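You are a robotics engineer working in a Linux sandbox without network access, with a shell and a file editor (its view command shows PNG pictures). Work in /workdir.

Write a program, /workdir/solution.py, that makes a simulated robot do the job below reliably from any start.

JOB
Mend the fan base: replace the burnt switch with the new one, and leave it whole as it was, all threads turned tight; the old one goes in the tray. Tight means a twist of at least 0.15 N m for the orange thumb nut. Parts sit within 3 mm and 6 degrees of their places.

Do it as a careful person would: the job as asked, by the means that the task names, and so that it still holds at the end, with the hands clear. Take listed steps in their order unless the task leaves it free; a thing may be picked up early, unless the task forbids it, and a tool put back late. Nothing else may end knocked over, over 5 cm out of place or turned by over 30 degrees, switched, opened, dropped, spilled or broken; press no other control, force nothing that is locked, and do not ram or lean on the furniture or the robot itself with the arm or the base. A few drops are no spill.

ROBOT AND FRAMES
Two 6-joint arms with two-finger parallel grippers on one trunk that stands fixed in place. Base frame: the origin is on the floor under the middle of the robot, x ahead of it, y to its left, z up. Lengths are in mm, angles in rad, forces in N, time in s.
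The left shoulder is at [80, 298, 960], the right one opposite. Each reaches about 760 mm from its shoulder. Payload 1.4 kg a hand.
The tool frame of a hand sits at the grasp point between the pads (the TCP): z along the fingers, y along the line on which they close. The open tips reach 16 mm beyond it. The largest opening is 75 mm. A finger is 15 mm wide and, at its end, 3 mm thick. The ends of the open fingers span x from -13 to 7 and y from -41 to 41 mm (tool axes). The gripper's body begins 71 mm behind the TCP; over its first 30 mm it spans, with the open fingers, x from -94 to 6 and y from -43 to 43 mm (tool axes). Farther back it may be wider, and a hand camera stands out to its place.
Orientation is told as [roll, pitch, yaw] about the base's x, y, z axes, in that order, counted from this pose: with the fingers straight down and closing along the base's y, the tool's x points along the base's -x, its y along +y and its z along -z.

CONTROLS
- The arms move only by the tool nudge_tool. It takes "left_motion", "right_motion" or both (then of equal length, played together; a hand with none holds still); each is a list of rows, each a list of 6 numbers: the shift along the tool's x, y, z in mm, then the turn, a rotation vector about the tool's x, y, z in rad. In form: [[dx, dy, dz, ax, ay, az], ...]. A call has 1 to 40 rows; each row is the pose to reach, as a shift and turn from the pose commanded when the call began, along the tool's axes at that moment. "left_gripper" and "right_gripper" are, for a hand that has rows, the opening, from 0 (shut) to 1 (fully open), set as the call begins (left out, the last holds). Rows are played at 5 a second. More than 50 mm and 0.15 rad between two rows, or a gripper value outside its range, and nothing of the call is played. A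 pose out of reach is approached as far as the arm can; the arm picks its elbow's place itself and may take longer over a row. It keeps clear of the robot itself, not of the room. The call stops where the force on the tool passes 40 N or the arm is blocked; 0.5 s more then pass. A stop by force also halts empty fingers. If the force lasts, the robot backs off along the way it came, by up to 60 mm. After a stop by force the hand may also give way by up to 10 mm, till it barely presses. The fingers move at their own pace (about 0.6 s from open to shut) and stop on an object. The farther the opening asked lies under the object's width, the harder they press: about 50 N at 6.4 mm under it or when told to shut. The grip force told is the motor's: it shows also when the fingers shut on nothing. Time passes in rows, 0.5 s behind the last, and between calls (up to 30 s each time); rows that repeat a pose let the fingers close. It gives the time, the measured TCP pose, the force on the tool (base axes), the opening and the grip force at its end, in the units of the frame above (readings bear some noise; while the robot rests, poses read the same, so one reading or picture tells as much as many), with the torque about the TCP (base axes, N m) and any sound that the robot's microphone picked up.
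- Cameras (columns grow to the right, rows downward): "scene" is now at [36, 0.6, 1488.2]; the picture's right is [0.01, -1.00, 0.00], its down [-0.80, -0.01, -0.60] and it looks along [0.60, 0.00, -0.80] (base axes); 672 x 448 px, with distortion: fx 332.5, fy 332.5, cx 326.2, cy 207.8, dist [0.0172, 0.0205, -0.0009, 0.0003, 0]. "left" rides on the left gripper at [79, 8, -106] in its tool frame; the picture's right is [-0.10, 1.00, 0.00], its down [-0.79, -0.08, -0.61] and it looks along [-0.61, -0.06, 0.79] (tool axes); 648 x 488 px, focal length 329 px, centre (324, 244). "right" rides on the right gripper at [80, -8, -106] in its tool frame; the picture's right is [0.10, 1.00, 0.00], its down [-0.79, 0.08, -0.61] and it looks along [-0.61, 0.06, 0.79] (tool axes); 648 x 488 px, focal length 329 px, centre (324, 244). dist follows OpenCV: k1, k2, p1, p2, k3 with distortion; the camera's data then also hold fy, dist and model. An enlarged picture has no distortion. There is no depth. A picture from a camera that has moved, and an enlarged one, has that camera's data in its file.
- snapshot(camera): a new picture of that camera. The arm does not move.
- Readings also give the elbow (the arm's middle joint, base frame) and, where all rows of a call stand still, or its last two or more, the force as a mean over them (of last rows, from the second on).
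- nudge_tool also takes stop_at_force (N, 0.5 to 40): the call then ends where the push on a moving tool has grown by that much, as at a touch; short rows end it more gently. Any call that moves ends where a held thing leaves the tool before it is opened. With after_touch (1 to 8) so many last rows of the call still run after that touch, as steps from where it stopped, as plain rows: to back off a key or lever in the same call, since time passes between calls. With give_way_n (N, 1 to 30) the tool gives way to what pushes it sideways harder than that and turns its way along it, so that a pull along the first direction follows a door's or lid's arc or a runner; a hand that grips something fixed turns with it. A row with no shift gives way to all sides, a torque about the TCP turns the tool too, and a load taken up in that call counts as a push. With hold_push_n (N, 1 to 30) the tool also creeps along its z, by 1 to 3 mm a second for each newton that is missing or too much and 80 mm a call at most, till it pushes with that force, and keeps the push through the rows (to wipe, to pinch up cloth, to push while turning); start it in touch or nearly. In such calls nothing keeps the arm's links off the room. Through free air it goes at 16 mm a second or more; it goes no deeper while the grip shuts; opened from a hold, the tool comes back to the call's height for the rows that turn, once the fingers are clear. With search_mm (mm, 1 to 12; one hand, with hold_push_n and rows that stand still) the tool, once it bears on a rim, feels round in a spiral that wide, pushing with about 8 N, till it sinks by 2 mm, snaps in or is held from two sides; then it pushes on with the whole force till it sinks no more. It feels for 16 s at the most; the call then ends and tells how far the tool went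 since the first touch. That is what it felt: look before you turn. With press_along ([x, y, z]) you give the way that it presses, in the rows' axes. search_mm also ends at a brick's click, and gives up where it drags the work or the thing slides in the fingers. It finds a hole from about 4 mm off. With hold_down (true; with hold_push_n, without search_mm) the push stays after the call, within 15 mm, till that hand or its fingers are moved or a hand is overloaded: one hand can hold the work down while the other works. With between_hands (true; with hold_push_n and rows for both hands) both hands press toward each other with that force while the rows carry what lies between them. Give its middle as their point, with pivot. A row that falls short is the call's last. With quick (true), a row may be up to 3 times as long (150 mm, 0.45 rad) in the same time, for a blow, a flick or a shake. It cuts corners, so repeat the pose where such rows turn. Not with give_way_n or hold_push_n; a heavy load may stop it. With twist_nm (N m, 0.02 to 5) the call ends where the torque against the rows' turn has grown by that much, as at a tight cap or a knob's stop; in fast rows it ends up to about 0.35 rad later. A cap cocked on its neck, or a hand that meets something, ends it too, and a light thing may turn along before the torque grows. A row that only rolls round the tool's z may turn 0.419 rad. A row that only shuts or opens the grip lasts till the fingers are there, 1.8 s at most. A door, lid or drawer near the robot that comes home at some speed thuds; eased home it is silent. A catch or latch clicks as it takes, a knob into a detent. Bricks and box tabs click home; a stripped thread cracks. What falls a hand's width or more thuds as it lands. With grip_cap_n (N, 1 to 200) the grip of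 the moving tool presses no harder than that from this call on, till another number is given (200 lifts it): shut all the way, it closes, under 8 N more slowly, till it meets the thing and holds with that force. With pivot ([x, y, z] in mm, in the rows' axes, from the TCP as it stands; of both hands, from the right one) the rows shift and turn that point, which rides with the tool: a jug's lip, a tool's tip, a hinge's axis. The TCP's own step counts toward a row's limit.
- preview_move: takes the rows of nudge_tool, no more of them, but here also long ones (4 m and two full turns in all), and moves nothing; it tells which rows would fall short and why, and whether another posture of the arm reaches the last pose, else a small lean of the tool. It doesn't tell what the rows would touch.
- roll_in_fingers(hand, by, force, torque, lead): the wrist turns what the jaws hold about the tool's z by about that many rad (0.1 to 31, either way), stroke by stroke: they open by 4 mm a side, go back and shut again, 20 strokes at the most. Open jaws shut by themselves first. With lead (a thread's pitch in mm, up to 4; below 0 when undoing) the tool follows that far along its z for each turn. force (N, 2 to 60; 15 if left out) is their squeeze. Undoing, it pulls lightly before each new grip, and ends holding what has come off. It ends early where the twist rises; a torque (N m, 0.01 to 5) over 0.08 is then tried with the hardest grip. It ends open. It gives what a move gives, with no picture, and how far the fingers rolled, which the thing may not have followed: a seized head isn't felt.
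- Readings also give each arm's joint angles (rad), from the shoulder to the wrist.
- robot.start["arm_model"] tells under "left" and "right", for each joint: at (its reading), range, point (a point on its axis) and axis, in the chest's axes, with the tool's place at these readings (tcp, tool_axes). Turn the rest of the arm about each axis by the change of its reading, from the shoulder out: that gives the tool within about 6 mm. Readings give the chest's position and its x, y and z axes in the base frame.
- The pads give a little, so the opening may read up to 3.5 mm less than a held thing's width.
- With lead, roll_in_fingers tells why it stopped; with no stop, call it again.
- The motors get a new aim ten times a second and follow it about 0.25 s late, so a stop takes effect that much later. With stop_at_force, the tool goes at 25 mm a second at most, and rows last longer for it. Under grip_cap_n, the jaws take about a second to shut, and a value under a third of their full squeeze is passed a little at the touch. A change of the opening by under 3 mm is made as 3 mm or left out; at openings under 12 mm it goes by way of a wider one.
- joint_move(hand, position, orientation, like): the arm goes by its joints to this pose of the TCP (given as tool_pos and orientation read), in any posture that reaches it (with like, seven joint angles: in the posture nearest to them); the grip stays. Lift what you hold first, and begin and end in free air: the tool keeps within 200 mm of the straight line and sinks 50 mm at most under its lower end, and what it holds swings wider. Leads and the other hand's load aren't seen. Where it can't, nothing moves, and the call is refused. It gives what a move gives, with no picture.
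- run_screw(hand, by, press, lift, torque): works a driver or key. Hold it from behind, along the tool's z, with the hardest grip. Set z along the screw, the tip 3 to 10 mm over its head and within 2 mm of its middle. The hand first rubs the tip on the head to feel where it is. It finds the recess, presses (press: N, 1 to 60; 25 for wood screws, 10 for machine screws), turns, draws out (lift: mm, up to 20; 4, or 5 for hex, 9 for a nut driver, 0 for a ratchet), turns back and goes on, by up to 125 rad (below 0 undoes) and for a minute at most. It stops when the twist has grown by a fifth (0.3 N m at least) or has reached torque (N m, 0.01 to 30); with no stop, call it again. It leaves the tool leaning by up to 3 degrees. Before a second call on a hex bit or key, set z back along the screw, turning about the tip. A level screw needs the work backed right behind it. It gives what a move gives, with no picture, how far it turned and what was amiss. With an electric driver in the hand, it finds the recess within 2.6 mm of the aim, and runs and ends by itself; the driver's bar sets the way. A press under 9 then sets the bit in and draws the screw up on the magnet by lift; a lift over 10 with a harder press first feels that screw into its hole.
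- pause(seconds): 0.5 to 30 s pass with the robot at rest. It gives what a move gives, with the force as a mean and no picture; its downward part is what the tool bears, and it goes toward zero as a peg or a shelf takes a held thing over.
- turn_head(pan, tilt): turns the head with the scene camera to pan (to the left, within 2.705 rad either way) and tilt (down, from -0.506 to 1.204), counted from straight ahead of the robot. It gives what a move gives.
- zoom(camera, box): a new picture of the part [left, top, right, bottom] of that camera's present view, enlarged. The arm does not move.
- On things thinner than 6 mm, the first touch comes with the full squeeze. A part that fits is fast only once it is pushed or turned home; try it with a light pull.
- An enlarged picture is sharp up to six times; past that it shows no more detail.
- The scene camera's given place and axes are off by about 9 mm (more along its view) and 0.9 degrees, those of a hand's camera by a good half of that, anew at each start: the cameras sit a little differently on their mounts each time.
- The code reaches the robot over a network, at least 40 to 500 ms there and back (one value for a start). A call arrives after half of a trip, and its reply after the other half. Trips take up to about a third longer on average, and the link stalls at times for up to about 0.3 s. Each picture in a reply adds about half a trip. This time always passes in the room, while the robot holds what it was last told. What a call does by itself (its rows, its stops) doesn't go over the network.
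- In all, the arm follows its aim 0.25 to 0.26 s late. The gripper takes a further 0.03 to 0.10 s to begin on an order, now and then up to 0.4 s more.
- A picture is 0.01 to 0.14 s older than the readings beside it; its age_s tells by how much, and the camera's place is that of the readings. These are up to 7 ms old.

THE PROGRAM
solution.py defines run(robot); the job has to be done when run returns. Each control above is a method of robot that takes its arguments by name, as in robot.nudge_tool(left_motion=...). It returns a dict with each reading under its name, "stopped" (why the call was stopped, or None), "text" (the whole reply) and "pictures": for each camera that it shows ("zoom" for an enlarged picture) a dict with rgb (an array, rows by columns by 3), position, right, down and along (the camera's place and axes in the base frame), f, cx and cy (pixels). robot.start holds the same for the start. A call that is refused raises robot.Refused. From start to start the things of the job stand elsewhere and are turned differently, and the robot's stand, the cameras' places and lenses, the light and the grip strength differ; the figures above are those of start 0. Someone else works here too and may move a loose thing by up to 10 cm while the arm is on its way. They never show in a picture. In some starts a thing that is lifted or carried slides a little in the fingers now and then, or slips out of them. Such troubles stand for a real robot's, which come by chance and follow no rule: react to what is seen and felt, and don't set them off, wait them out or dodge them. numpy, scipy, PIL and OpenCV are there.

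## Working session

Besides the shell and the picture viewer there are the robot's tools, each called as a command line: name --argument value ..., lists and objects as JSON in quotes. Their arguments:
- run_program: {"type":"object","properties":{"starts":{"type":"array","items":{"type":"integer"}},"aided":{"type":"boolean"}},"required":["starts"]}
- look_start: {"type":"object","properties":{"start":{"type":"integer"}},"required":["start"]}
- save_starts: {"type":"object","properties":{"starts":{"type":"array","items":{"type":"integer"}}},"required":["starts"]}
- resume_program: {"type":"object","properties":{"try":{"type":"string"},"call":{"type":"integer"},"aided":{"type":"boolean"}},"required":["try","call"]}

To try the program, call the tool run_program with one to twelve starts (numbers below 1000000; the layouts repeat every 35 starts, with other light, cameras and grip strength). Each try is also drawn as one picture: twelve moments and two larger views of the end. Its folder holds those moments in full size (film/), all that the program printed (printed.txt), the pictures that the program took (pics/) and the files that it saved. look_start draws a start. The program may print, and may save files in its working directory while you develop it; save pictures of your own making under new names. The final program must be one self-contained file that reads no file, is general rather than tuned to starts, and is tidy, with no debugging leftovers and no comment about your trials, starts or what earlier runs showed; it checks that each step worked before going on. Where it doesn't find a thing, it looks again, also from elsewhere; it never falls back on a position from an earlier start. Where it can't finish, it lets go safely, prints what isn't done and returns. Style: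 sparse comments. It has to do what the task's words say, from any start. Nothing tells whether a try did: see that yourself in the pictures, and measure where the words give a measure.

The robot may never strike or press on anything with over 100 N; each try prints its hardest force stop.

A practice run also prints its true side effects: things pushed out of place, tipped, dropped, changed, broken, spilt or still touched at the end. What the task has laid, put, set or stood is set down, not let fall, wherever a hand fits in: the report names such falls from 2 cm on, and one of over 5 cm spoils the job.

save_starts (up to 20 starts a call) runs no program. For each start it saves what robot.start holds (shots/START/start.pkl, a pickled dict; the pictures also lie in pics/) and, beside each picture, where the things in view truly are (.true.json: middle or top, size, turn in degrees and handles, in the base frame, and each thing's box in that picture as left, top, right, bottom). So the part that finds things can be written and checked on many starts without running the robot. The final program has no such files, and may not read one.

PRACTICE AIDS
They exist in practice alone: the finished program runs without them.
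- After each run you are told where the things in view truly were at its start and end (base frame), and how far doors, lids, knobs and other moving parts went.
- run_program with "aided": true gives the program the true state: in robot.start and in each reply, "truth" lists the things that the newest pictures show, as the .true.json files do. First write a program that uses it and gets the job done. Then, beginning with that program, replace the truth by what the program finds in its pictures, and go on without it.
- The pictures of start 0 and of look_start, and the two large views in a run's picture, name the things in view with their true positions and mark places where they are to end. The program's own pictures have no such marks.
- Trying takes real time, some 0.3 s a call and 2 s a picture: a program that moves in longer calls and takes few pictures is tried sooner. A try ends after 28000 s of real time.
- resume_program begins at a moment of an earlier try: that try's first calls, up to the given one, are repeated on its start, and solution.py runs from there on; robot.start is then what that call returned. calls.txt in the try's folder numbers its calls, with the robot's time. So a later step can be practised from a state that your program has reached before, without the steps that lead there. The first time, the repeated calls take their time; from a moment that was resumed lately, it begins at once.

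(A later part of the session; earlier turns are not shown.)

run_program --starts '[0]' --aided true

```text
start 0: the program ran to its end; ended at 5 s after 11 calls; force stops 0; side effects: none; picture: runs/003_start0/film.png
truly, at the start (base frame, mm): black base cover middle [530.0, 150.0, 838.0], turned -90.0 degrees; new switch middle [526.0, -195.0, 748.0], turned 176.0 degrees; orange thumb nut middle [474.0, 218.0, 828.0], turned -90.0 degrees; orange thumb nut middle [586.0, 82.0, 828.0], turned -90.0 degrees; scrap top [550.0, -104.0, 744.0], turned -175.0 degrees; switch block middle [420.0, -90.0, 745.0], turned -90.0 degrees; tray middle [550.0, -104.0, 754.0], turned -175.0 degrees
truly, at the end (base frame, mm): black base cover middle [530.0, 150.0, 838.0], turned -90.0 degrees; new switch middle [526.0, -195.0, 748.0], turned 176.0 degrees; orange thumb nut middle [474.0, 218.0, 828.0], turned -90.0 degrees; orange thumb nut middle [586.0, 82.0, 828.0], turned -90.0 degrees; scrap top [550.0, -104.0, 744.0], turned -175.0 degrees; switch block middle [420.0, -90.0, 745.0], turned -90.0 degrees; tray middle [550.0, -104.0, 754.0], turned -175.0 degrees
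.0]
right_width: 75.0
right_finger_force: 0.2
right_joint angles: [0.545, 0.094, 0.0, 1.506, 1.529, 1.576, 0.545]
right_elbow: [98.2, -276.9, 1223.0]
chest position: [0.0, -0.1, 959.9]
chest axes: [[1.0, 0.0, 0.0], [0.0, 1.0, 0.0], [0.0, 0.0, 1.0]]
head pan, tilt: [0.15, 0.7]
dict_keys([])
taken
3.60 times; it has an f, cx and cy of its own
{'position': array([3.6000e+01, 7.0000e-01, 1.4882e+03]), 'right': array([ 0.0082, -1.    ,  0.    ]), 'down': array([-0.7971, -0.0066, -0.6039]), 'along': array([ 0.6038,  0.005 , -0.7971]), 'f': 1197.8, 'cx': 573.1, 'cy': 511.7, 'age_s': 0.094, 'rgb': (448, 672, 3)}
6.43 times; it has an f, cx and cy of its own
{'position': array([3.6000e+01, 7.0000e-01, 1.4882e+03]), 'right': array([ 0.0082, -1.    ,  0.    ]), 'down': array([-0.7971, -0.0065, -0.6039]), 'along': array([ 0.6038,  0.005 , -0.7971]), 'f': 2138.2, 'cx': 1015.0, 'cy': 912.9, 'age_s': 0.074, 'rgb': (448, 672, 3)}
6.45 times; it has an f, cx and cy of its own
{'position': array([3.6000e+01, 7.0000e-01, 1.4882e+03]), 'right': array([ 0.0082, -1.    ,  0.    ]), 'down': array([-0.7971, -0.0065, -0.6038]), 'along': array([ 0.6038,  0.005 , -0.7971]), 'f': 2146.1, 'cx': 504.7, 'cy': 916.8, 'age_s': 0.087, 'rgb': (448, 672, 3)}
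6.41 times; it has an f, cx and cy of its own
{'position': array([3.6000e+01, 7.0000e-01, 1.4882e+03]), 'right': array([ 0.0082, -1.    ,  0.    ]), 'down': array([-0.7971, -0.0065, -0.6038]), 'along': array([ 0.6038,  0.005 , -0.7971]), 'f': 2130.4, 'cx': 950.1, 'cy': 529.1, 'age_s': 0.067, 'rgb': (448, 672, 3)}
6.41 times; it has an f, cx and cy of its own
{'position': array([3.6000e+01, 7.0000e-01, 1.4882e+03]), 'right': array([ 0.0082, -1.    ,  0.    ]), 'down': array([-0.7971, -0.0065, -0.6038]), 'along': array([ 0.6038,  0.005 , -0.7971]), 'f': 2130.4, 'cx': 503.5, 'cy': 529.7, 'age_s': 0.07, 'rgb': (448, 672, 3)}
4.98 times; it has an f, cx and cy of its own
{'position': array([3.6000e+01, 7.0000e-01, 1.4882e+03]), 'right': array([ 0.0082, -1.    ,  0.    ]), 'down': array([-0.7971, -0.0065, -0.6038]), 'along': array([ 0.6038,  0.005 , -0.7971]), 'f': 1655.2, 'cx': 664.5, 'cy': 138.4, 'age_s': 0.094, 'rgb': (448, 672, 3)}
4.72 times; it has an f, cx and cy of its own
{'position': array([3.6000e+01, 7.0000e-01, 1.4882e+03]), 'right': array([ 0.0082, -1.    ,  0.    ]), 'down': array([-0.7971, -0.0065, -0.6038]), 'along': array([ 0.6038,  0.005 , -0.7971]), 'f': 1569.1, 'cx': 59.3, 'cy': 83.8, 'age_s': 0.074, 'rgb': (448, 672, 3)}
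```

View /workdir/dev/scenes0.png

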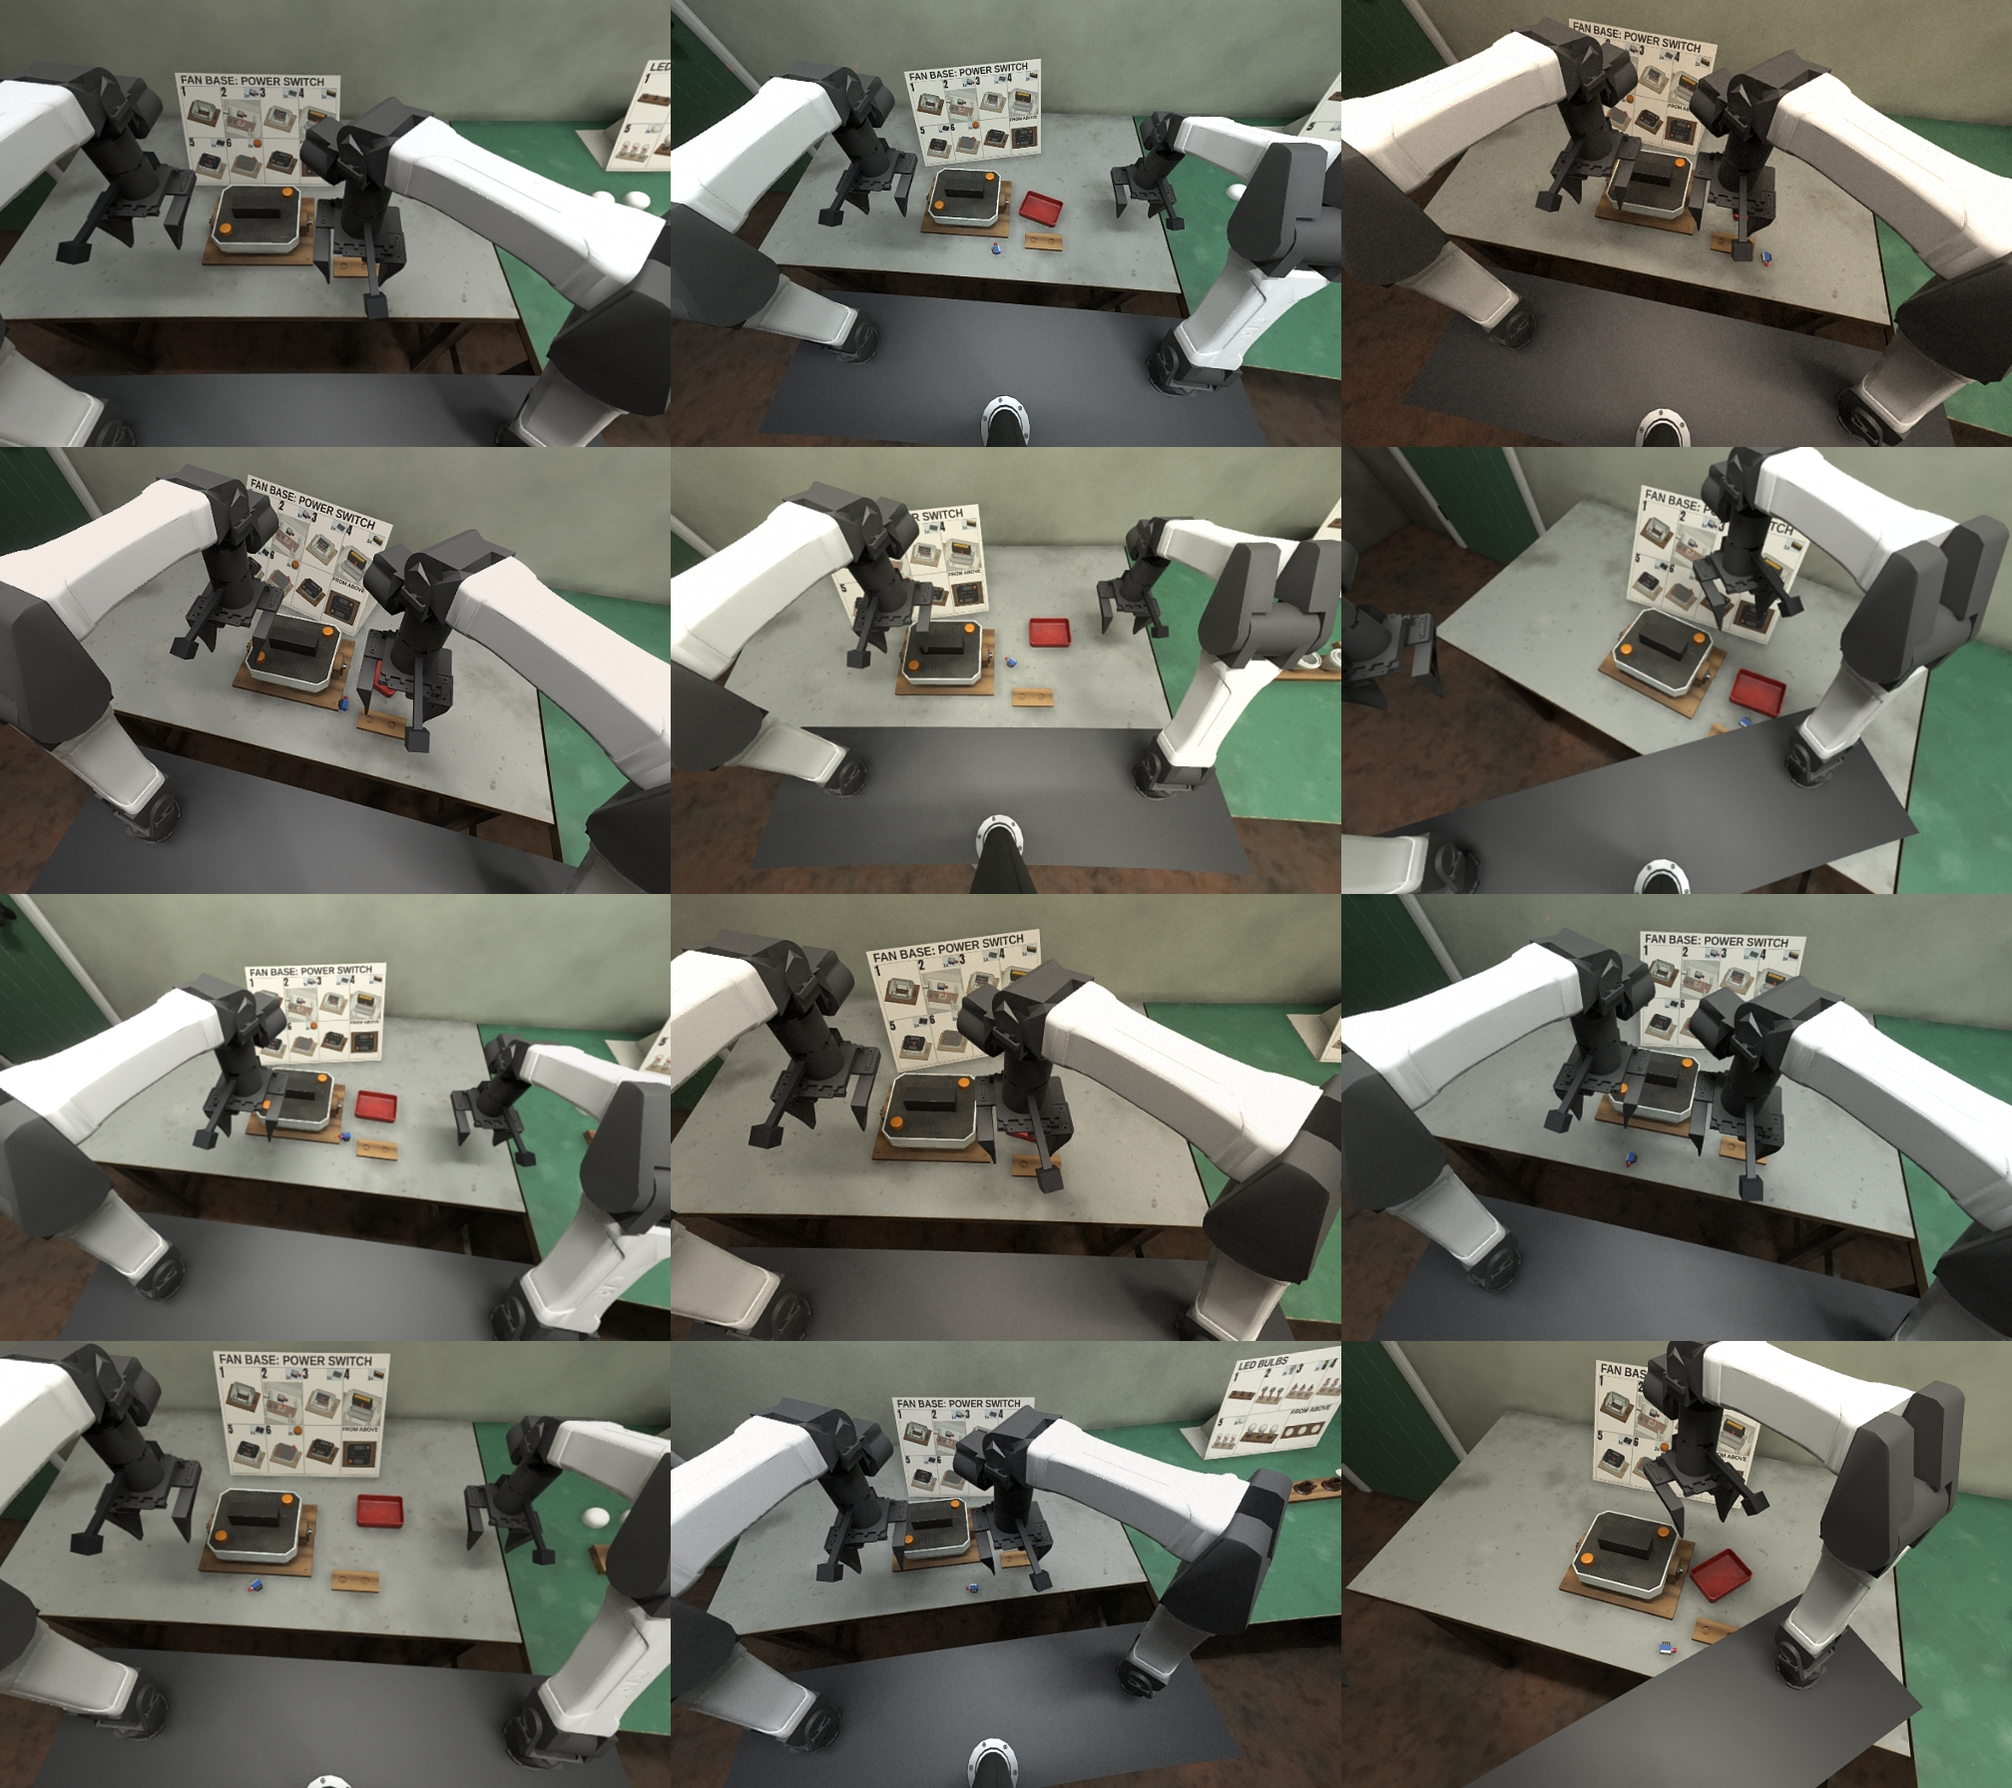

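```bash
cd /workdir; ls -R runs/003_start0; head -c 5000 runs/003_start0/printed.txt; cat runs/003_start0/calls.txt; python3 - <<'E'
from PIL import Image
import glob
fs=sorted(glob.glob('/workdir/runs/003_start0/pics/*zoom*.png'))
W=Image.new('RGB',(672*2,448*2))
for j,f in enumerate(fs[1:5]): W.paste(Image.open(f),(672*(j%2),448*(j//2)))
W.save('/workdir/dev/a.png')
W=Image.new('RGB',(672*2,448*2))
for j,f in enumerate(fs[:1]+fs[5:]): W.paste(Image.open(f),(672*(j%2),448*(j//2)))
W.save('/workdir/dev/b.png')
E
```

```text
runs/003_start0:
calls.txt
film
film.png
pics
printed.txt
solution.py

runs/003_start0/film:
00_0s.png
01_0s.png
02_0s.png
03_3s.png
04_3s.png
05_3s.png
06_3s.png
07_3s.png
08_3s.png
09_5s.png
10_5s.png
11_5s.png

runs/003_start0/pics:
000_left.json
000_left.png
000_right.json
000_right.png
000_scene.json
000_scene.png
003_scene.json
003_scene.png
005_zoom.json
005_zoom.png
006_zoom.json
006_zoom.png
007_zoom.json
007_zoom.png
008_zoom.json
008_zoom.png
009_zoom.json
009_zoom.png
010_zoom.json
010_zoom.png
011_zoom.json
011_zoom.png
t: 1.2
left_tool_pos: [326.7, 266.5, 1016.2]
left_orientation: [0.007, -0.01, -0.007]
left_wrist_force: [0.8, 0.3, -0.4]
left_ft_torque: [0.01, -0.02, 0.0]
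left_width: 75.0
left_finger_force: 0.0
left_joint angles: [0.112, 0.154, 0.0, 1.515, 1.464, 1.578, 0.105]
left_elbow: [119.9, 293.1, 1221.0]
right_tool_pos: [268.5, -147.4, 1035.2]
right_orientation: [0.004, -0.016, -0.005]
right_wrist_force: [2.4, 1.1, 0.8]
right_ft_torque: [0.01, -0.06, -0.05]
right_width: 75.0
right_finger_force: 0.1
right_joint angles: [0.546, 0.094, 0.0, 1.504, 1.529, 1.576, 0.552]
right_elbow: [98.2, -276.9, 1223.0]
right hand out of reach, approached as far as the arm can: row 3 (row 3: joint 4 at its end (1 is at the shoulder); short by 30.0 mm and 0.0 rad)
right joints allow a turn about the tool's z of: [1.571, -2.793]
chest position: [0.0, -0.1, 959.9]
chest axes: [[1.0, 0.0, 0.0], [0.0, 1.0, 0.0], [0.0, 0.0, 1.0]]
head pan, tilt: [0.007, 0.922]
{'stopped': None, 't': 1.2, 'left_tool_pos': [326.7, 266.5, 1016.2], 'left_orientation': [0.007, -0.01, -0.007], 'left_wrist_force': [0.8, 0.3, -0.4], 'left_ft_torque': [0.01, -0.02, 0.0], 'left_width': 75.0, 'left_finger_force': 0.0, 'left_joint angles': [0.112, 0.154, 0.0, 1.515, 1.464, 1.578, 0.105], 'left_elbow': [119.9, 293.1, 1221.0], 'right_tool_pos': [268.5, -147.4, 1035.2], 'right_orientation': [0.004, -0.016, -0.005], 'right_wrist_force': [2.4, 1.1, 0.8], 'right_ft_torque': [0.01, -0.06, -0.05], 'right_width': 75.0, 'right_finger_force': 0.1, 'right_joint angles': [0.546, 0.094, 0.0, 1.504, 1.529, 1.576, 0.552], 'right_elbow': [98.2, -276.9, 1223.0], 'right hand out of reach, approached as far as the arm can': 'row 3 (row 3: joint 4 at its end (1 is at the shoulder); short by 30.0 mm and 0.0 rad)', "right joints allow a turn about the tool's z of": [1.571, -2.793], 'chest position': [0.0, -0.1, 959.9], 'chest axes': [[1.0, 0.0, 0.0], [0.0, 1.0, 0.0], [0.0, 0.0, 1.0]], 'head pan, tilt': [0.007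, 0.922], 'truth': [{'name': 'black base cover', 'centre': [530.0, 150.0, 838.0], 'size': [191.0, 171.0, 45.0], 'yaw': -90.0, 'tilt': 0, 'foot_top_z': [816.0, 861.0]}, {'name': 'new switch', 'centre': [526.0, -195.0, 748.0], 'size': [34.0, 16.0, 23.0], 'yaw': 176.0, 'tilt': 90, 'foot_top_z': [740.0, 756.0]}, {'name': 'orange thumb nut', 'centre': [474.0, 218.0, 828.0], 'size': [26.0, 26.0, 15.0], 'yaw': -90.0, 'tilt': 0, 'foot_top_z': [820.0, 835.0]}, {'name': 'orange thumb nut', 'centre': [586.0, 82.0, 828.0], 'size': [26.0, 26.0, 15.0], 'yaw': -90.0, 'tilt': 0, 'foot_top_z': [820.0, 835.0]}, {'name': 'scrap', 'top': [550.0, -104.0, 744.0], 'size': [114.0, 84.0], 'yaw': -175.0}, {'name': 'switch block', 'centre': [420.0, -90.0, 745.0], 'size': [110.0, 50.0, 11.0], 'yaw': -90.0, 'tilt': 0, 'foot_top_z': [740.0, 751.0]}, {'name': 'tray', 'centre': [550.0, -104.0, 754.0], 'size': [120.0, 90.0, 28.0], 'yaw': -175.0, 'tilt': 0, 'foot_top_z': [740.0, 768.0]}]} dict_keys([])
t: 2.5
left_tool_pos: [326.7, 266.5, 1016.2]
left_orientation: [0.007, -0.01, -0.007]
left_wrist_force: [0.3, 0.6, 0.2]
left_ft_torque: [0.01, -0.02, 0.04]
left_width: 75.0
left_finger_force: 0.0
left_joint angles: [0.112, 0.154, 0.0, 1.515, 1.464, 1.578, 0.105]
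left_elbow: [119.9, 293.1, 1221.0]
right_tool_pos: [268.3, -148.0, 1034.9]
right_orientation: [0.002, -0.014, 0.0]
right_wrist_force: [0.7, 0.9, 1.8]
right_ft_torque: [-0.03, -0.01, 0.0]
right_width: 75.0
right_finger_force: 0.2
right_joint angles: [0.545, 0.094, 0.0, 1.506, 1.529, 1.576, 0.545]
right_elbow: [98.2, -276.9, 1223.0]
chest position: [0.0, -0.1, 959.9]
chest axes: [[1.0, 0.0, 0.0], [0.0, 1.0, 0.0], [0.0, 0.0, 1.0]]
head pan, tilt: [0.15, 0.7]
dict_keys([])
taken
3.60 times; it has an f, cx and cy of its own
{'position': array([3.6000e+01, 7.0000e-01, 1.4882e+03]), 'right': array([ 0.0082, -1.    ,  0.    ]), 'down': array([-0.7971, -0.0066, -0.6039]), 'along': array([ 0.6038,  0.005 , -0.7971]), 'f': 1197.8, 'cx': 573.1, 'cy': 511.7, 'age_s': 0.094, 'rgb': (448, 672, 3)}
6.43 times; it has an f, cx and cy of its own
{'position': array([3.6000e+01, 7.0000e-01, 1.4882e+03]), 'right': array([ 0.0082, -1.    ,  0.    ]), 'down': array([-0.7971, -0.0065, -0.6039]), 'along': array([ 0.6038,  0.005 , -0.7971]), 'f': 2138.2, 'cx': 1015.0, 'cy': 912.9, 'age_s': 0.074, 'rgb': (448, 672, 3)}
6.45 times; it has an f, cx and cy of its own
{'position': array([3.6000e+01, 7.0000e-01, 1.4882e+03]), 'right': array([ 0.0082, -1.    ,  0.    ]), 'down': array([-0.7971, -0.0065, -0.6038]), 'along': array([ 0.6038,  0.005 , -0.7971]), 'f': 2146.1, 'cx': 504.7, 'cy': 916.8, 'age_s': 0.087, 'rgb': (448, 672, 3)}
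6.41 times; it has an f, cx and cy of its own
{'position': array([3.6000e+01, 7.0000e-01, 1.4882e+03]), 'right': array([ 0.0082, -1.    ,  0.    ]), 'down': array([-0.7971, -0.0065, -0.6038]), 'along': array([ 0.6038,  0.005 , -0.7971]), 'f': 2130.4, 'cx': 950.1, 'cy': 529.1, 'age_s': 0.067, 'rgb': (448, 672, 3)}
6.41 times; it has an f, cx and cy of its own
{'positi1 1.2 s nudge_tool
2 2.5 s turn_head
3 2.6 s snapshot
4 3.9 s turn_head
5 4.0 s zoom
6 4.2 s zoom
7 4.4 s zoom
8 4.6 s zoom
9 4.7 s zoom
10 4.9 s zoom
11 5.1 s zoom
```

View /workdir/dev/a.png

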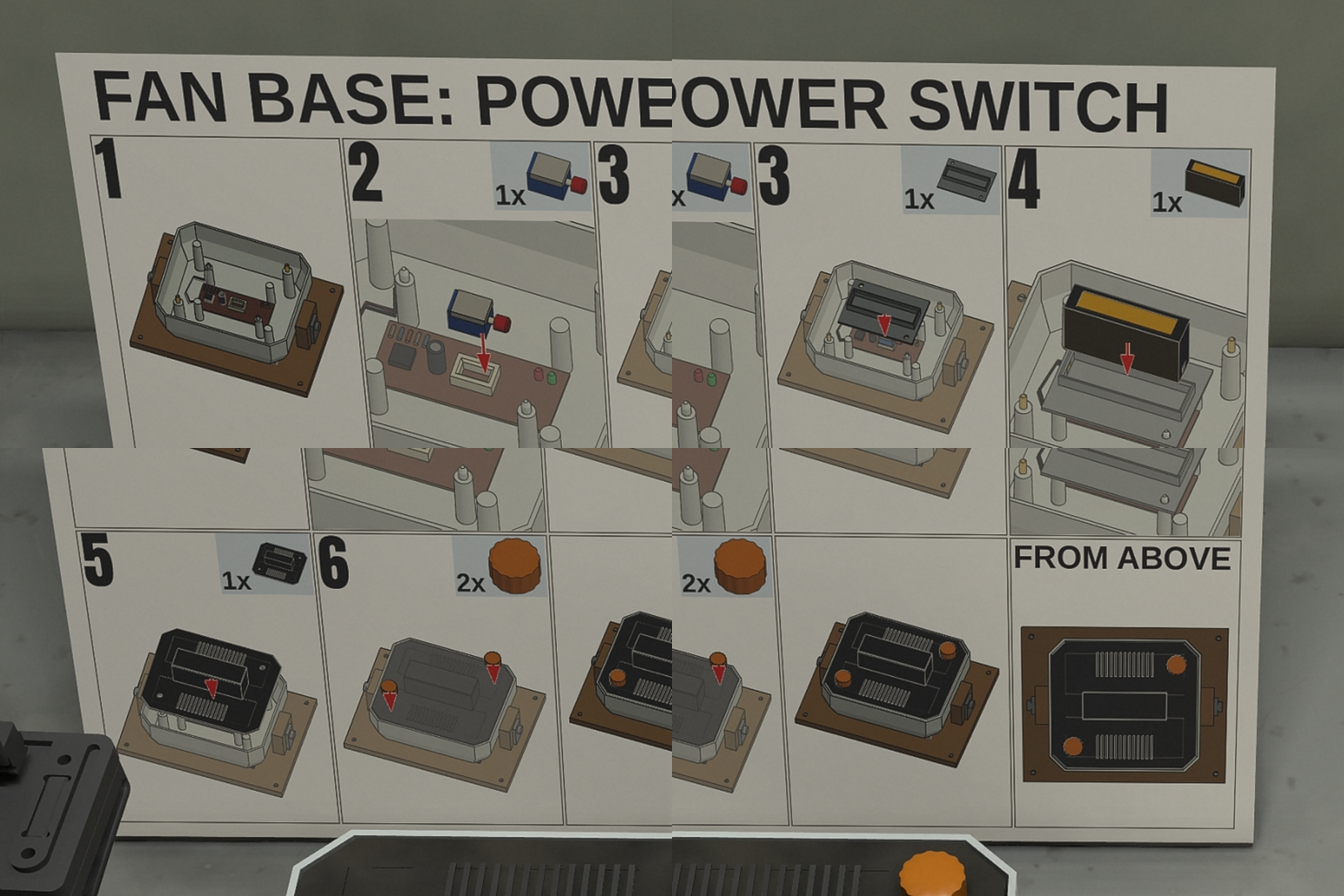

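View /workdir/dev/b.png

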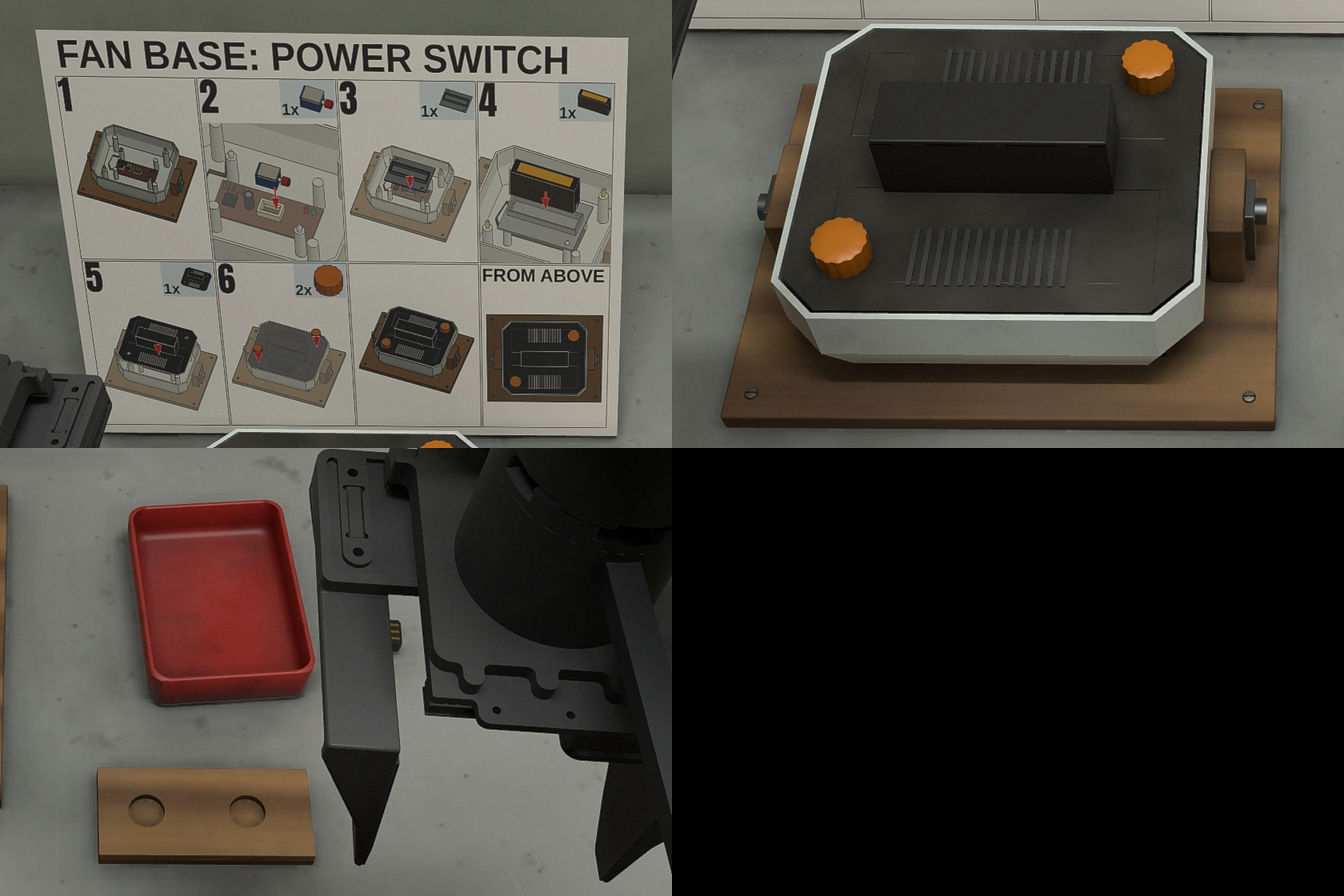

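```bash
cd /workdir; python3 - <<'E'
from PIL import Image
ids=[16,19,23,26,17,21,15,33,27]
W=Image.new('RGB',(672*3,448*3))
for j,i in enumerate(ids): W.paste(Image.open(f'shots/{i}/pics/000_scene.png'),(672*(j%3),448*(j//3)))
W.save('dev/a.png')
import pickle
for i in range(0,35,3):
    s=pickle.load(open(f'shots/{i}/start.pkl','rb'))
    print(i,[(k,p['f'],p['cx'],p['cy'],p['rgb'].shape,p.get('dist')) for k,p in s['pictures'].items()], s['pictures']['scene']['position'], s['head pan, tilt'])
E
python3 -c "import cv2,scipy,numpy;print(cv2.__version__,scipy.__version__,numpy.__version__)"; pip list 2>/dev/null; which gcc g++ cc; free -g
```

```text
0 [('scene', 332.5, 326.2, 207.8, (448, 672, 3), array([ 0.0172,  0.0205, -0.0009,  0.0003,  0.    ])), ('right', 328.6, 324.0, 244.0, (488, 648, 3), None), ('left', 328.6, 324.0, 244.0, (488, 648, 3), None)] [3.6000e+01 6.0000e-01 1.4882e+03] [0.007, 0.922]
3 [('scene', 334.8, 326.2, 207.8, (448, 672, 3), array([ 0.0172,  0.0205, -0.0009,  0.0003,  0.    ])), ('right', 328.6, 324.0, 244.0, (488, 648, 3), None), ('left', 328.6, 324.0, 244.0, (488, 648, 3), None)] [  30.1   18.9 1484. ] [0.244, 0.974]
6 [('scene', 297.6, 326.2, 207.8, (448, 672, 3), array([ 0.0172,  0.0205, -0.0009,  0.0003,  0.    ])), ('right', 328.6, 324.0, 244.0, (488, 648, 3), None), ('left', 328.6, 324.0, 244.0, (488, 648, 3), None)] [  33.6    9.  1485.9] [0.113, 0.949]
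9 [('scene', 337.0, 326.2, 207.8, (448, 672, 3), array([ 0.0172,  0.0205, -0.0009,  0.0003,  0.    ])), ('right', 328.6, 324.0, 244.0, (488, 648, 3), None), ('left', 328.6, 324.0, 244.0, (488, 648, 3), None)] [  27.8    3.4 1479.2] [0.045, 1.037]
12 [('scene', 321.5, 326.2, 207.8, (448, 672, 3), array([ 0.0172,  0.0205, -0.0009,  0.0003,  0.    ])), ('right', 328.6, 324.0, 244.0, (488, 648, 3), None), ('left', 328.6, 324.0, 244.0, (488, 648, 3), None)] [  31.    17.1 1484.5] [0.218, 0.967]
15 [('scene', 299.8, 326.2, 207.8, (448, 672, 3), array([ 0.0172,  0.0205, -0.0009,  0.0003,  0.    ])), ('right', 328.6, 324.0, 244.0, (488, 648, 3), None), ('left', 328.6, 324.0, 244.0, (488, 648, 3), None)] [  20.6    7.2 1473.2] [0.106, 1.124]
18 [('scene', 269.1, 326.2, 207.8, (448, 672, 3), array([ 0.0172,  0.0205, -0.0009,  0.0003,  0.    ])), ('right', 328.6, 324.0, 244.0, (488, 648, 3), None), ('left', 328.6, 324.0, 244.0, (488, 648, 3), None)] [  32.1   -5.6 1484. ] [-0.073, 0.976]
21 [('scene', 293.0, 326.2, 207.8, (448, 672, 3), array([ 0.0172,  0.0205, -0.0009,  0.0003,  0.    ])), ('right', 328.6, 324.0, 244.0, (488, 648, 3), None), ('left', 328.6, 324.0, 244.0, (488, 648, 3), None)] [  32.8   17.5 1486.6] [0.218, 0.941]
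24 [('scene', 266.2, 326.2, 207.8, (448, 672, 3), array([ 0.0172,  0.0205, -0.0009,  0.0003,  0.    ])), ('right', 328.6, 324.0, 244.0, (488, 648, 3), None), ('left', 328.6, 324.0, 244.0, (488, 648, 3), None)] [  15.6   28.  1473.7] [0.426, 1.115]
27 [('scene', 318.4, 326.2, 207.8, (448, 672, 3), array([ 0.0172,  0.0205, -0.0009,  0.0003,  0.    ])), ('right', 328.6, 324.0, 244.0, (488, 648, 3), None), ('left', 328.6, 324.0, 244.0, (488, 648, 3), None)] [  30.3   14.1 1483.1] [0.183, 0.986]
30 [('scene', 301.6, 326.2, 207.8, (448, 672, 3), array([ 0.0172,  0.0205, -0.0009,  0.0003,  0.    ])), ('right', 328.6, 324.0, 244.0, (488, 648, 3), None), ('left', 328.6, 324.0, 244.0, (488, 648, 3), None)] [  29.4    5.8 1481.1] [0.077, 1.014]
33 [('scene', 267.3, 326.2, 207.8, (448, 672, 3), array([ 0.0172,  0.0205, -0.0009,  0.0003,  0.    ])), ('right', 328.6, 324.0, 244.0, (488, 648, 3), None), ('left', 328.6, 324.0, 244.0, (488, 648, 3), None)] [  24.6   -3.7 1476.4] [-0.051, 1.077]
4.12.0 1.16.1 2.3.5
               total        used        free      shared  buff/cache   available
Mem:               3           0           3           0           0           3
Swap:              0           0           0which: no gcc in (/usr/local/sbin:/usr/local/bin:/usr/sbin:/usr/bin:/sbin:/bin)
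which: no g++ in (/usr/local/sbin:/usr/local/bin:/usr/sbin:/usr/bin:/sbin:/bin)
which: no cc in (/usr/local/sbin:/usr/local/bin:/usr/sbin:/usr/bin:/sbin:/bin)
```

View /workdir/dev/a.png

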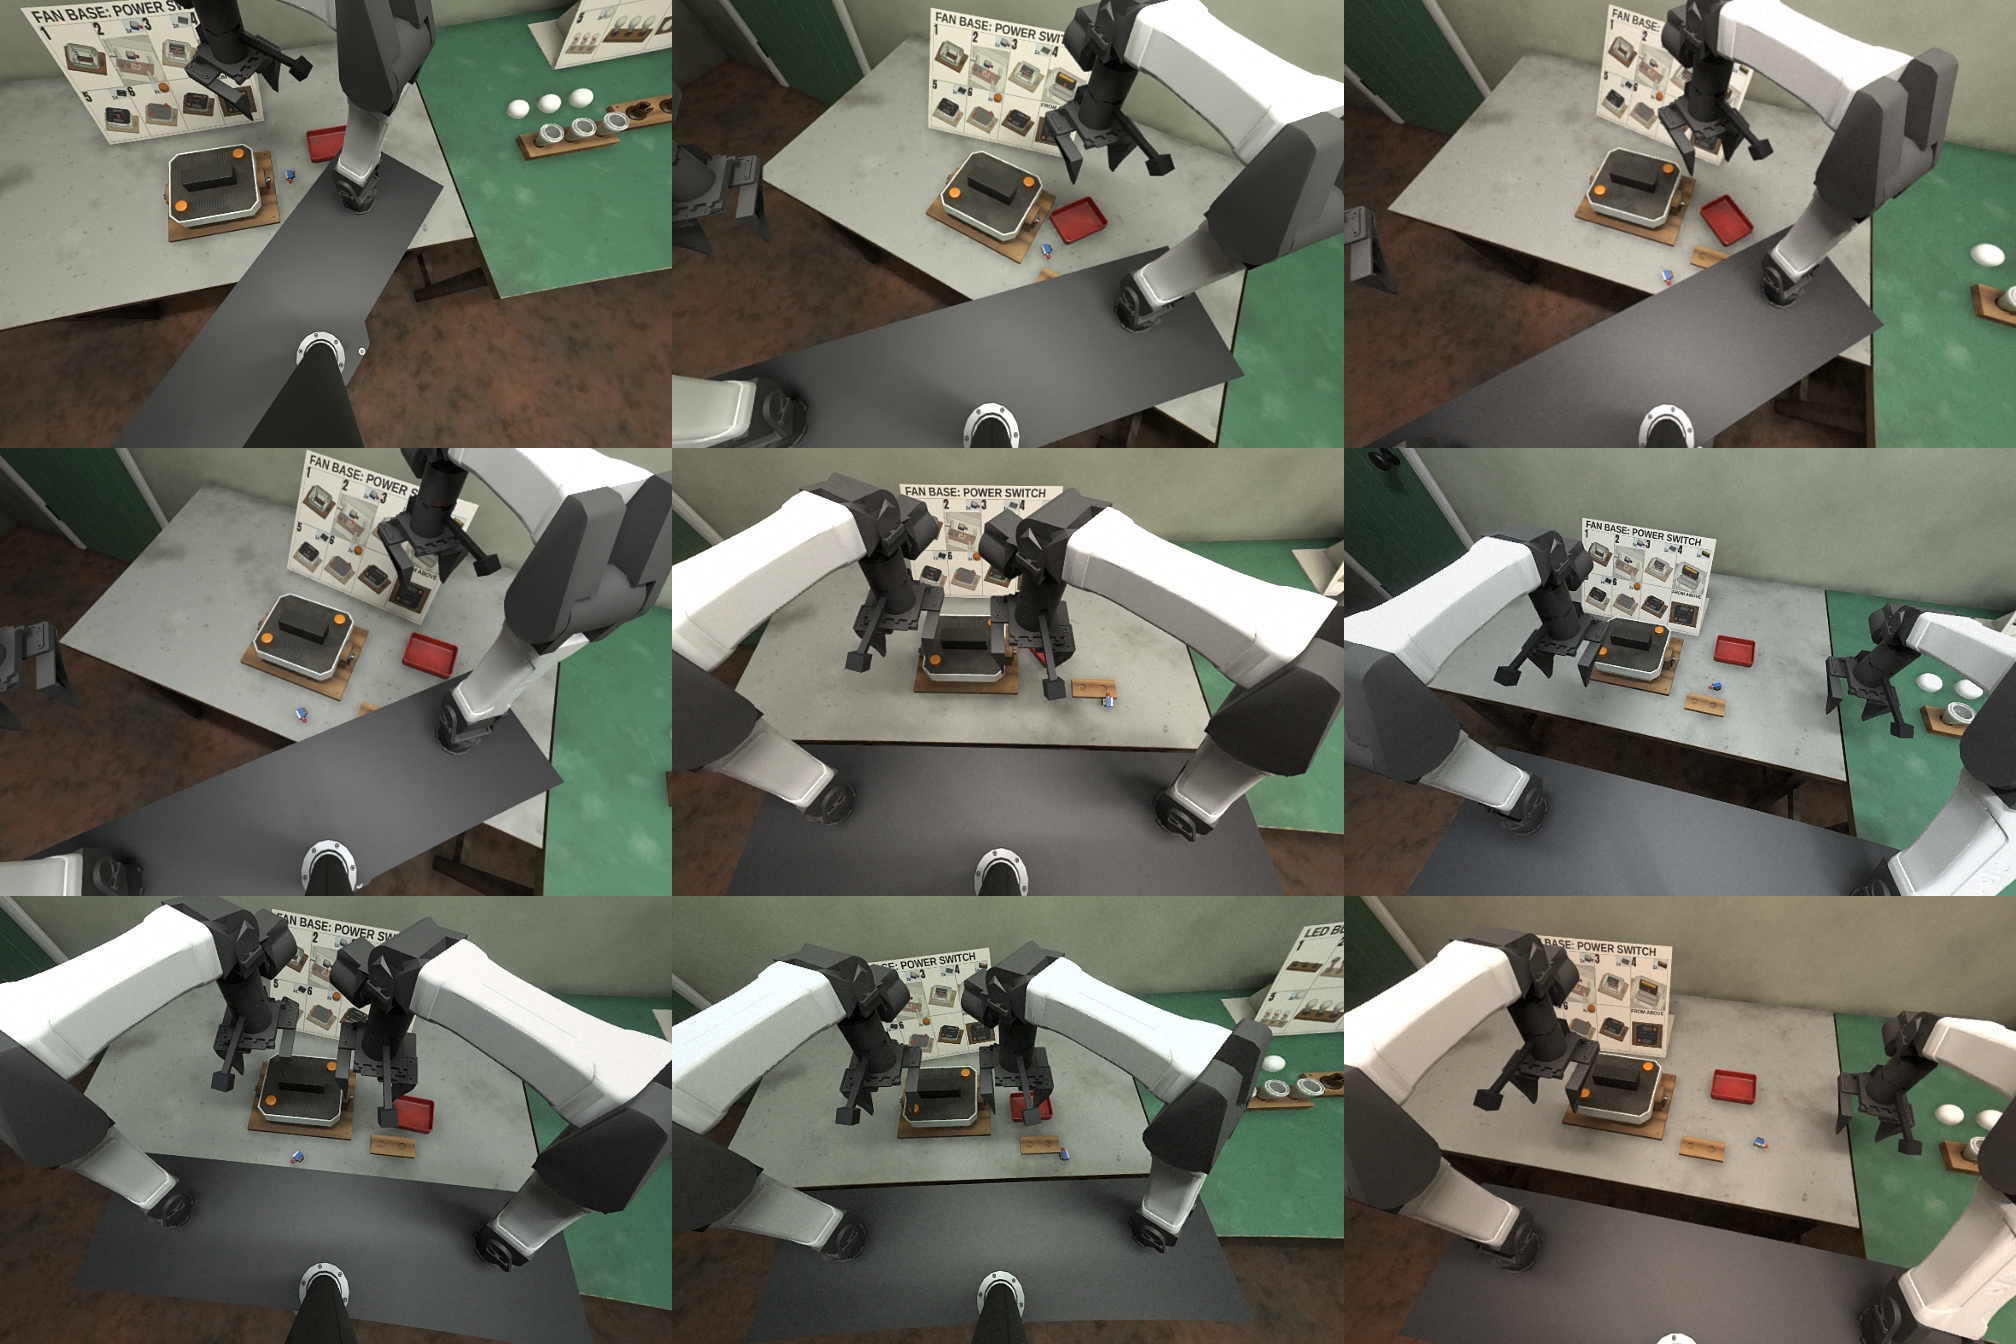

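```bash
cd /workdir; cat > dev/kin.py <<'E'
import numpy as np
from scipy.spatial.transform import Rotation as Rot

UP = np.array([0., 0., 1.])
DOWN_AXES = np.diag([-1., 1., -1.])


def rot(v):
    return Rot.from_rotvec(v).as_matrix()


def rotvec(R):
    return Rot.from_matrix(R).as_rotvec()


def rz(a):
    return rot([0, 0, a])


def pose(R=None, p=(0, 0, 0)):
    T = np.eye(4)
    if R is not None:
        T[:3, :3] = R
    T[:3, 3] = p
    return T


def inv(T):
    return pose(T[:3, :3].T, -T[:3, :3].T @ T[:3, 3])


def apply(T, P):
    return np.asarray(P, float) @ T[:3, :3].T + T[:3, 3]


def unit(v):
    return np.asarray(v, float) / np.linalg.norm(v)


def wrap(a):
    return (a + np.pi) % (2 * np.pi) - np.pi


def tool_axes(yaw, lean=0.):
    """Fingers down, turned by yaw, their tips leaning ahead by lean."""
    return rz(yaw) @ rot([0, -lean, 0]) @ DOWN_AXES


def read_pose(r, hand):
    return pose(Rot.from_euler('xyz', r[hand + '_orientation']).as_matrix() @ DOWN_AXES, r[hand + '_tool_pos'])


class Chain:
    def __init__(self, start, hand):
        m = start['arm_model'][hand]
        keep = [0, 1, 3, 4, 5, 6]
        self.at = np.array(m['at'])[keep]
        self.range = np.array(m['range'])[keep]
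        self.point = np.array(m['point'])[keep] + start['chest position']
        self.axis = np.array([unit(m['axis'][i]) for i in keep])
        self.tool = pose(Rot.from_matrix(np.array(m['tool_axes']).T).as_matrix(), np.array(m['tcp']) + start['chest position'])

    def fk(self, q, full=False):
        T = np.eye(4)
        pts, axs = [], []
        for p, a, d in zip(self.point, self.axis, q - self.at):
            pts.append(apply(T, p)); axs.append(T[:3, :3] @ a)
            R = rot(a * d)
            T = T @ pose(R, p - R @ p)
        T = T @ self.tool
        return (T, np.array(pts), np.array(axs)) if full else T
E
cat > dev/t1.py <<'E'
import sys; sys.path.insert(0,'dev')
from kin import *
import pickle
np.set_printoptions(precision=3,suppress=True,linewidth=200)
for i in (0,1,5):
  s=pickle.load(open(f'shots/{i}/start.pkl','rb'))
  for h in ('left','right'):
    c=Chain(s,h)
    q=np.array([0,0,np.pi/2,np.pi/2,np.pi/2,0])
    T,p,a=c.fk(q,True)
    print(h);print(T[:3]);print(np.c_[p,a])
    print(read_pose(s,h)[:3]-c.tool[:3])
E
python3 dev/t1.py | head -60
```

```text
left
[[  -1.      -0.      -0.     280.963]
 [  -0.       1.       0.     299.944]
 [   0.       0.      -1.    1043.607]]
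[[  60.     299.9    919.       0.       0.      -1.   ]
 [  80.032  299.847  959.9     -0.       1.       0.   ]
 [  80.006  299.893 1223.932   -0.       1.       0.   ]
 [ 325.007  299.897 1283.883   -0.       1.       0.   ]
 [ 364.477  299.9   1209.914    1.       0.      -0.   ]
 [ 324.978  299.855 1174.578    0.      -0.       1.   ]]
[[ 0.    -0.     0.     0.   ]
 [-0.    -0.     0.001  0.1  ]
 [-0.     0.001  0.     0.3  ]]
right
[[  -1.       0.      -0.     280.968]
 [   0.       1.       0.    -300.127]
 [   0.       0.      -1.    1043.555]]
[[  60.    -300.1    919.       0.       0.       1.   ]
 [  80.014 -300.062  959.9      0.       1.       0.   ]
 [  80.024 -300.122 1223.919    0.       1.      -0.   ]
 [ 325.027 -300.15  1283.814    0.       1.      -0.   ]
 [ 364.514 -300.074 1209.822   -1.       0.       0.   ]
 [ 325.006 -300.076 1174.611   -0.      -0.      -1.   ]]
[[ 0.    -0.001 -0.001  0.2  ]
 [-0.001 -0.    -0.001  0.1  ]
 [ 0.001 -0.001 -0.     0.   ]]
left
[[  -1.       0.      -0.     280.995]
 [   0.       1.      -0.     299.974]
 [   0.      -0.      -1.    1043.709]]
[[  60.     300.     919.1      0.       0.      -1.   ]
 [  79.957  299.987  960.      -0.       1.       0.   ]
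 [  79.972  299.98  1224.046   -0.       1.       0.   ]
 [ 325.037  299.96  1283.956   -0.       1.      -0.   ]
 [ 364.497  300.047 1209.965    1.       0.      -0.   ]
 [ 324.993  300.05  1174.752    0.       0.       1.   ]]
[[ 0.     0.001  0.001  0.   ]
 [ 0.001 -0.    -0.001  0.   ]
 [-0.001 -0.001  0.     0.2  ]]
right
[[  -1.      -0.      -0.     281.034]
 [  -0.       1.       0.    -299.946]
 [   0.       0.      -1.    1043.709]]
[[  60.    -300.     919.1      0.       0.       1.   ]
 [  80.    -300.     960.       0.       1.       0.   ]
 [  79.96  -300.    1223.998    0.       1.       0.   ]
 [ 324.964 -300.    1283.971    0.       1.       0.   ]
 [ 364.471 -300.    1209.951   -1.       0.       0.   ]
 [ 324.987 -300.035 1174.666   -0.       0.      -1.   ]]
[[ 0.    -0.     0.001 -0.1  ]
 [-0.     0.     0.     0.1  ]
 [-0.001  0.     0.     0.1  ]]
left
[[  -1.       0.      -0.     281.354]
 [   0.       1.       0.     300.054]
 [   0.       0.      -1.    1043.555]]
[[  60.3    300.1    919.       0.       0.      -1.   ]
 [  80.3    300.042  959.9      0.       1.       0.   ]
 [  80.33   300.086 1223.853    0.       1.      -0.   ]
 [ 325.331  300.109 1283.915    0.       1.       0.   ]
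```

```bash
cd /workdir; cat >> dev/kin.py <<'E'


Q_LOW = np.array([-2.583, -1.536, 0.035, -1.536, 0.035, -2.059])
Q_HIGH = np.array([3.019, 2.059, 3.054, 1.536, 3.107, 2.059])
UPPER, FORE, FORE_ANGLE, WRIST = 264., np.hypot(245, 60), np.arctan2(60, 245), 74.
SIDE = {'left': 1., 'right': -1.}


def solve_arm(hand, T):
    """Joint angles for a tool pose, the stretch left in the arm (mm) and the margin to the joints' ends."""
    s = SIDE[hand]
    R = T[:3, :3]
    w = T[:3, 3] - R @ [44., 0, 166.3] - [60., 300. * s, 960.]
    az = np.arctan2(w[1], w[0])
    L = rz(-az) @ R
    pitch = np.arctan2(-L[2, 2], L[0, 2])
    out = np.arcsin(np.clip(L[1, 2], -1, 1))
    x = np.hypot(w[0], w[1]) - 20. - WRIST * np.cos(pitch)
    z = w[2] + WRIST * np.sin(pitch)
    d = np.hypot(x, z)
    bend = np.arccos(np.clip((d * d - UPPER ** 2 - FORE ** 2) / (2 * UPPER * FORE), -1, 1))
    rise = np.arctan2(z, x) + np.arctan2(FORE * np.sin(bend), UPPER + FORE * np.cos(bend))
    q2 = np.pi / 2 - rise
    q3 = bend + FORE_ANGLE
    q4 = pitch - q2 - (q3 - np.pi / 2)
    hinge = np.array([-np.sin(pitch), 0, -np.cos(pitch)])
    roll = np.arctan2(hinge @ L[:, 1], hinge @ L[:, 0])
    q = np.array([-s * az, q2, q3, q4, np.pi / 2 + s * out, s * roll])
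    return q, UPPER + FORE - d, np.minimum(q - Q_LOW, Q_HIGH - q).min()
E
cat > dev/t1.py <<'E'
import sys; sys.path.insert(0,'dev')
from kin import *
import pickle
np.set_printoptions(precision=3,suppress=True,linewidth=200)
s=pickle.load(open(f'shots/0/start.pkl','rb'))
for h in ('left','right'):
    c=Chain(s,h)
    for k in range(3):
        q=np.array([0,0.5,np.pi/2,1,np.pi/2,0])+np.random.uniform(-.4,.4,6)
        print(q, solve_arm(h,c.fk(q)))
E
python3 dev/t1.py
```

```text
[-0.072  0.538  1.784  0.943  1.196 -0.363] (array([-0.072,  0.538,  1.784,  0.943,  1.196, -0.362]), np.float64(146.23021867997727), np.float64(0.5929854517184656))
[-0.183  0.604  1.19   0.829  1.2    0.081] (array([-0.182,  0.603,  1.191,  0.828,  1.2  ,  0.081]), np.float64(57.23300181823453), np.float64(0.7075655915259109))
[ 0.384  0.893  1.85   1.088  1.467 -0.285] (array([ 0.384,  0.893,  1.849,  1.088,  1.467, -0.285]), np.float64(158.18430778667295), np.float64(0.44757466661085155))
[-0.237  0.436  1.683  0.603  1.334  0.274] (array([-0.237,  0.436,  1.683,  0.603,  1.334,  0.273]), np.float64(128.56292301184368), np.float64(0.933193262806844))
[-0.011  0.443  1.785  0.675  1.719  0.187] (array([-0.011,  0.443,  1.786,  0.675,  1.719,  0.187]), np.float64(146.59205082003933), np.float64(0.8612643067534727))
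[-0.26   0.825  1.355  1.279  1.539 -0.113] (array([-0.26 ,  0.825,  1.355,  1.279,  1.539, -0.113]), np.float64(78.05865304607966), np.float64(0.2569428457734375))
```

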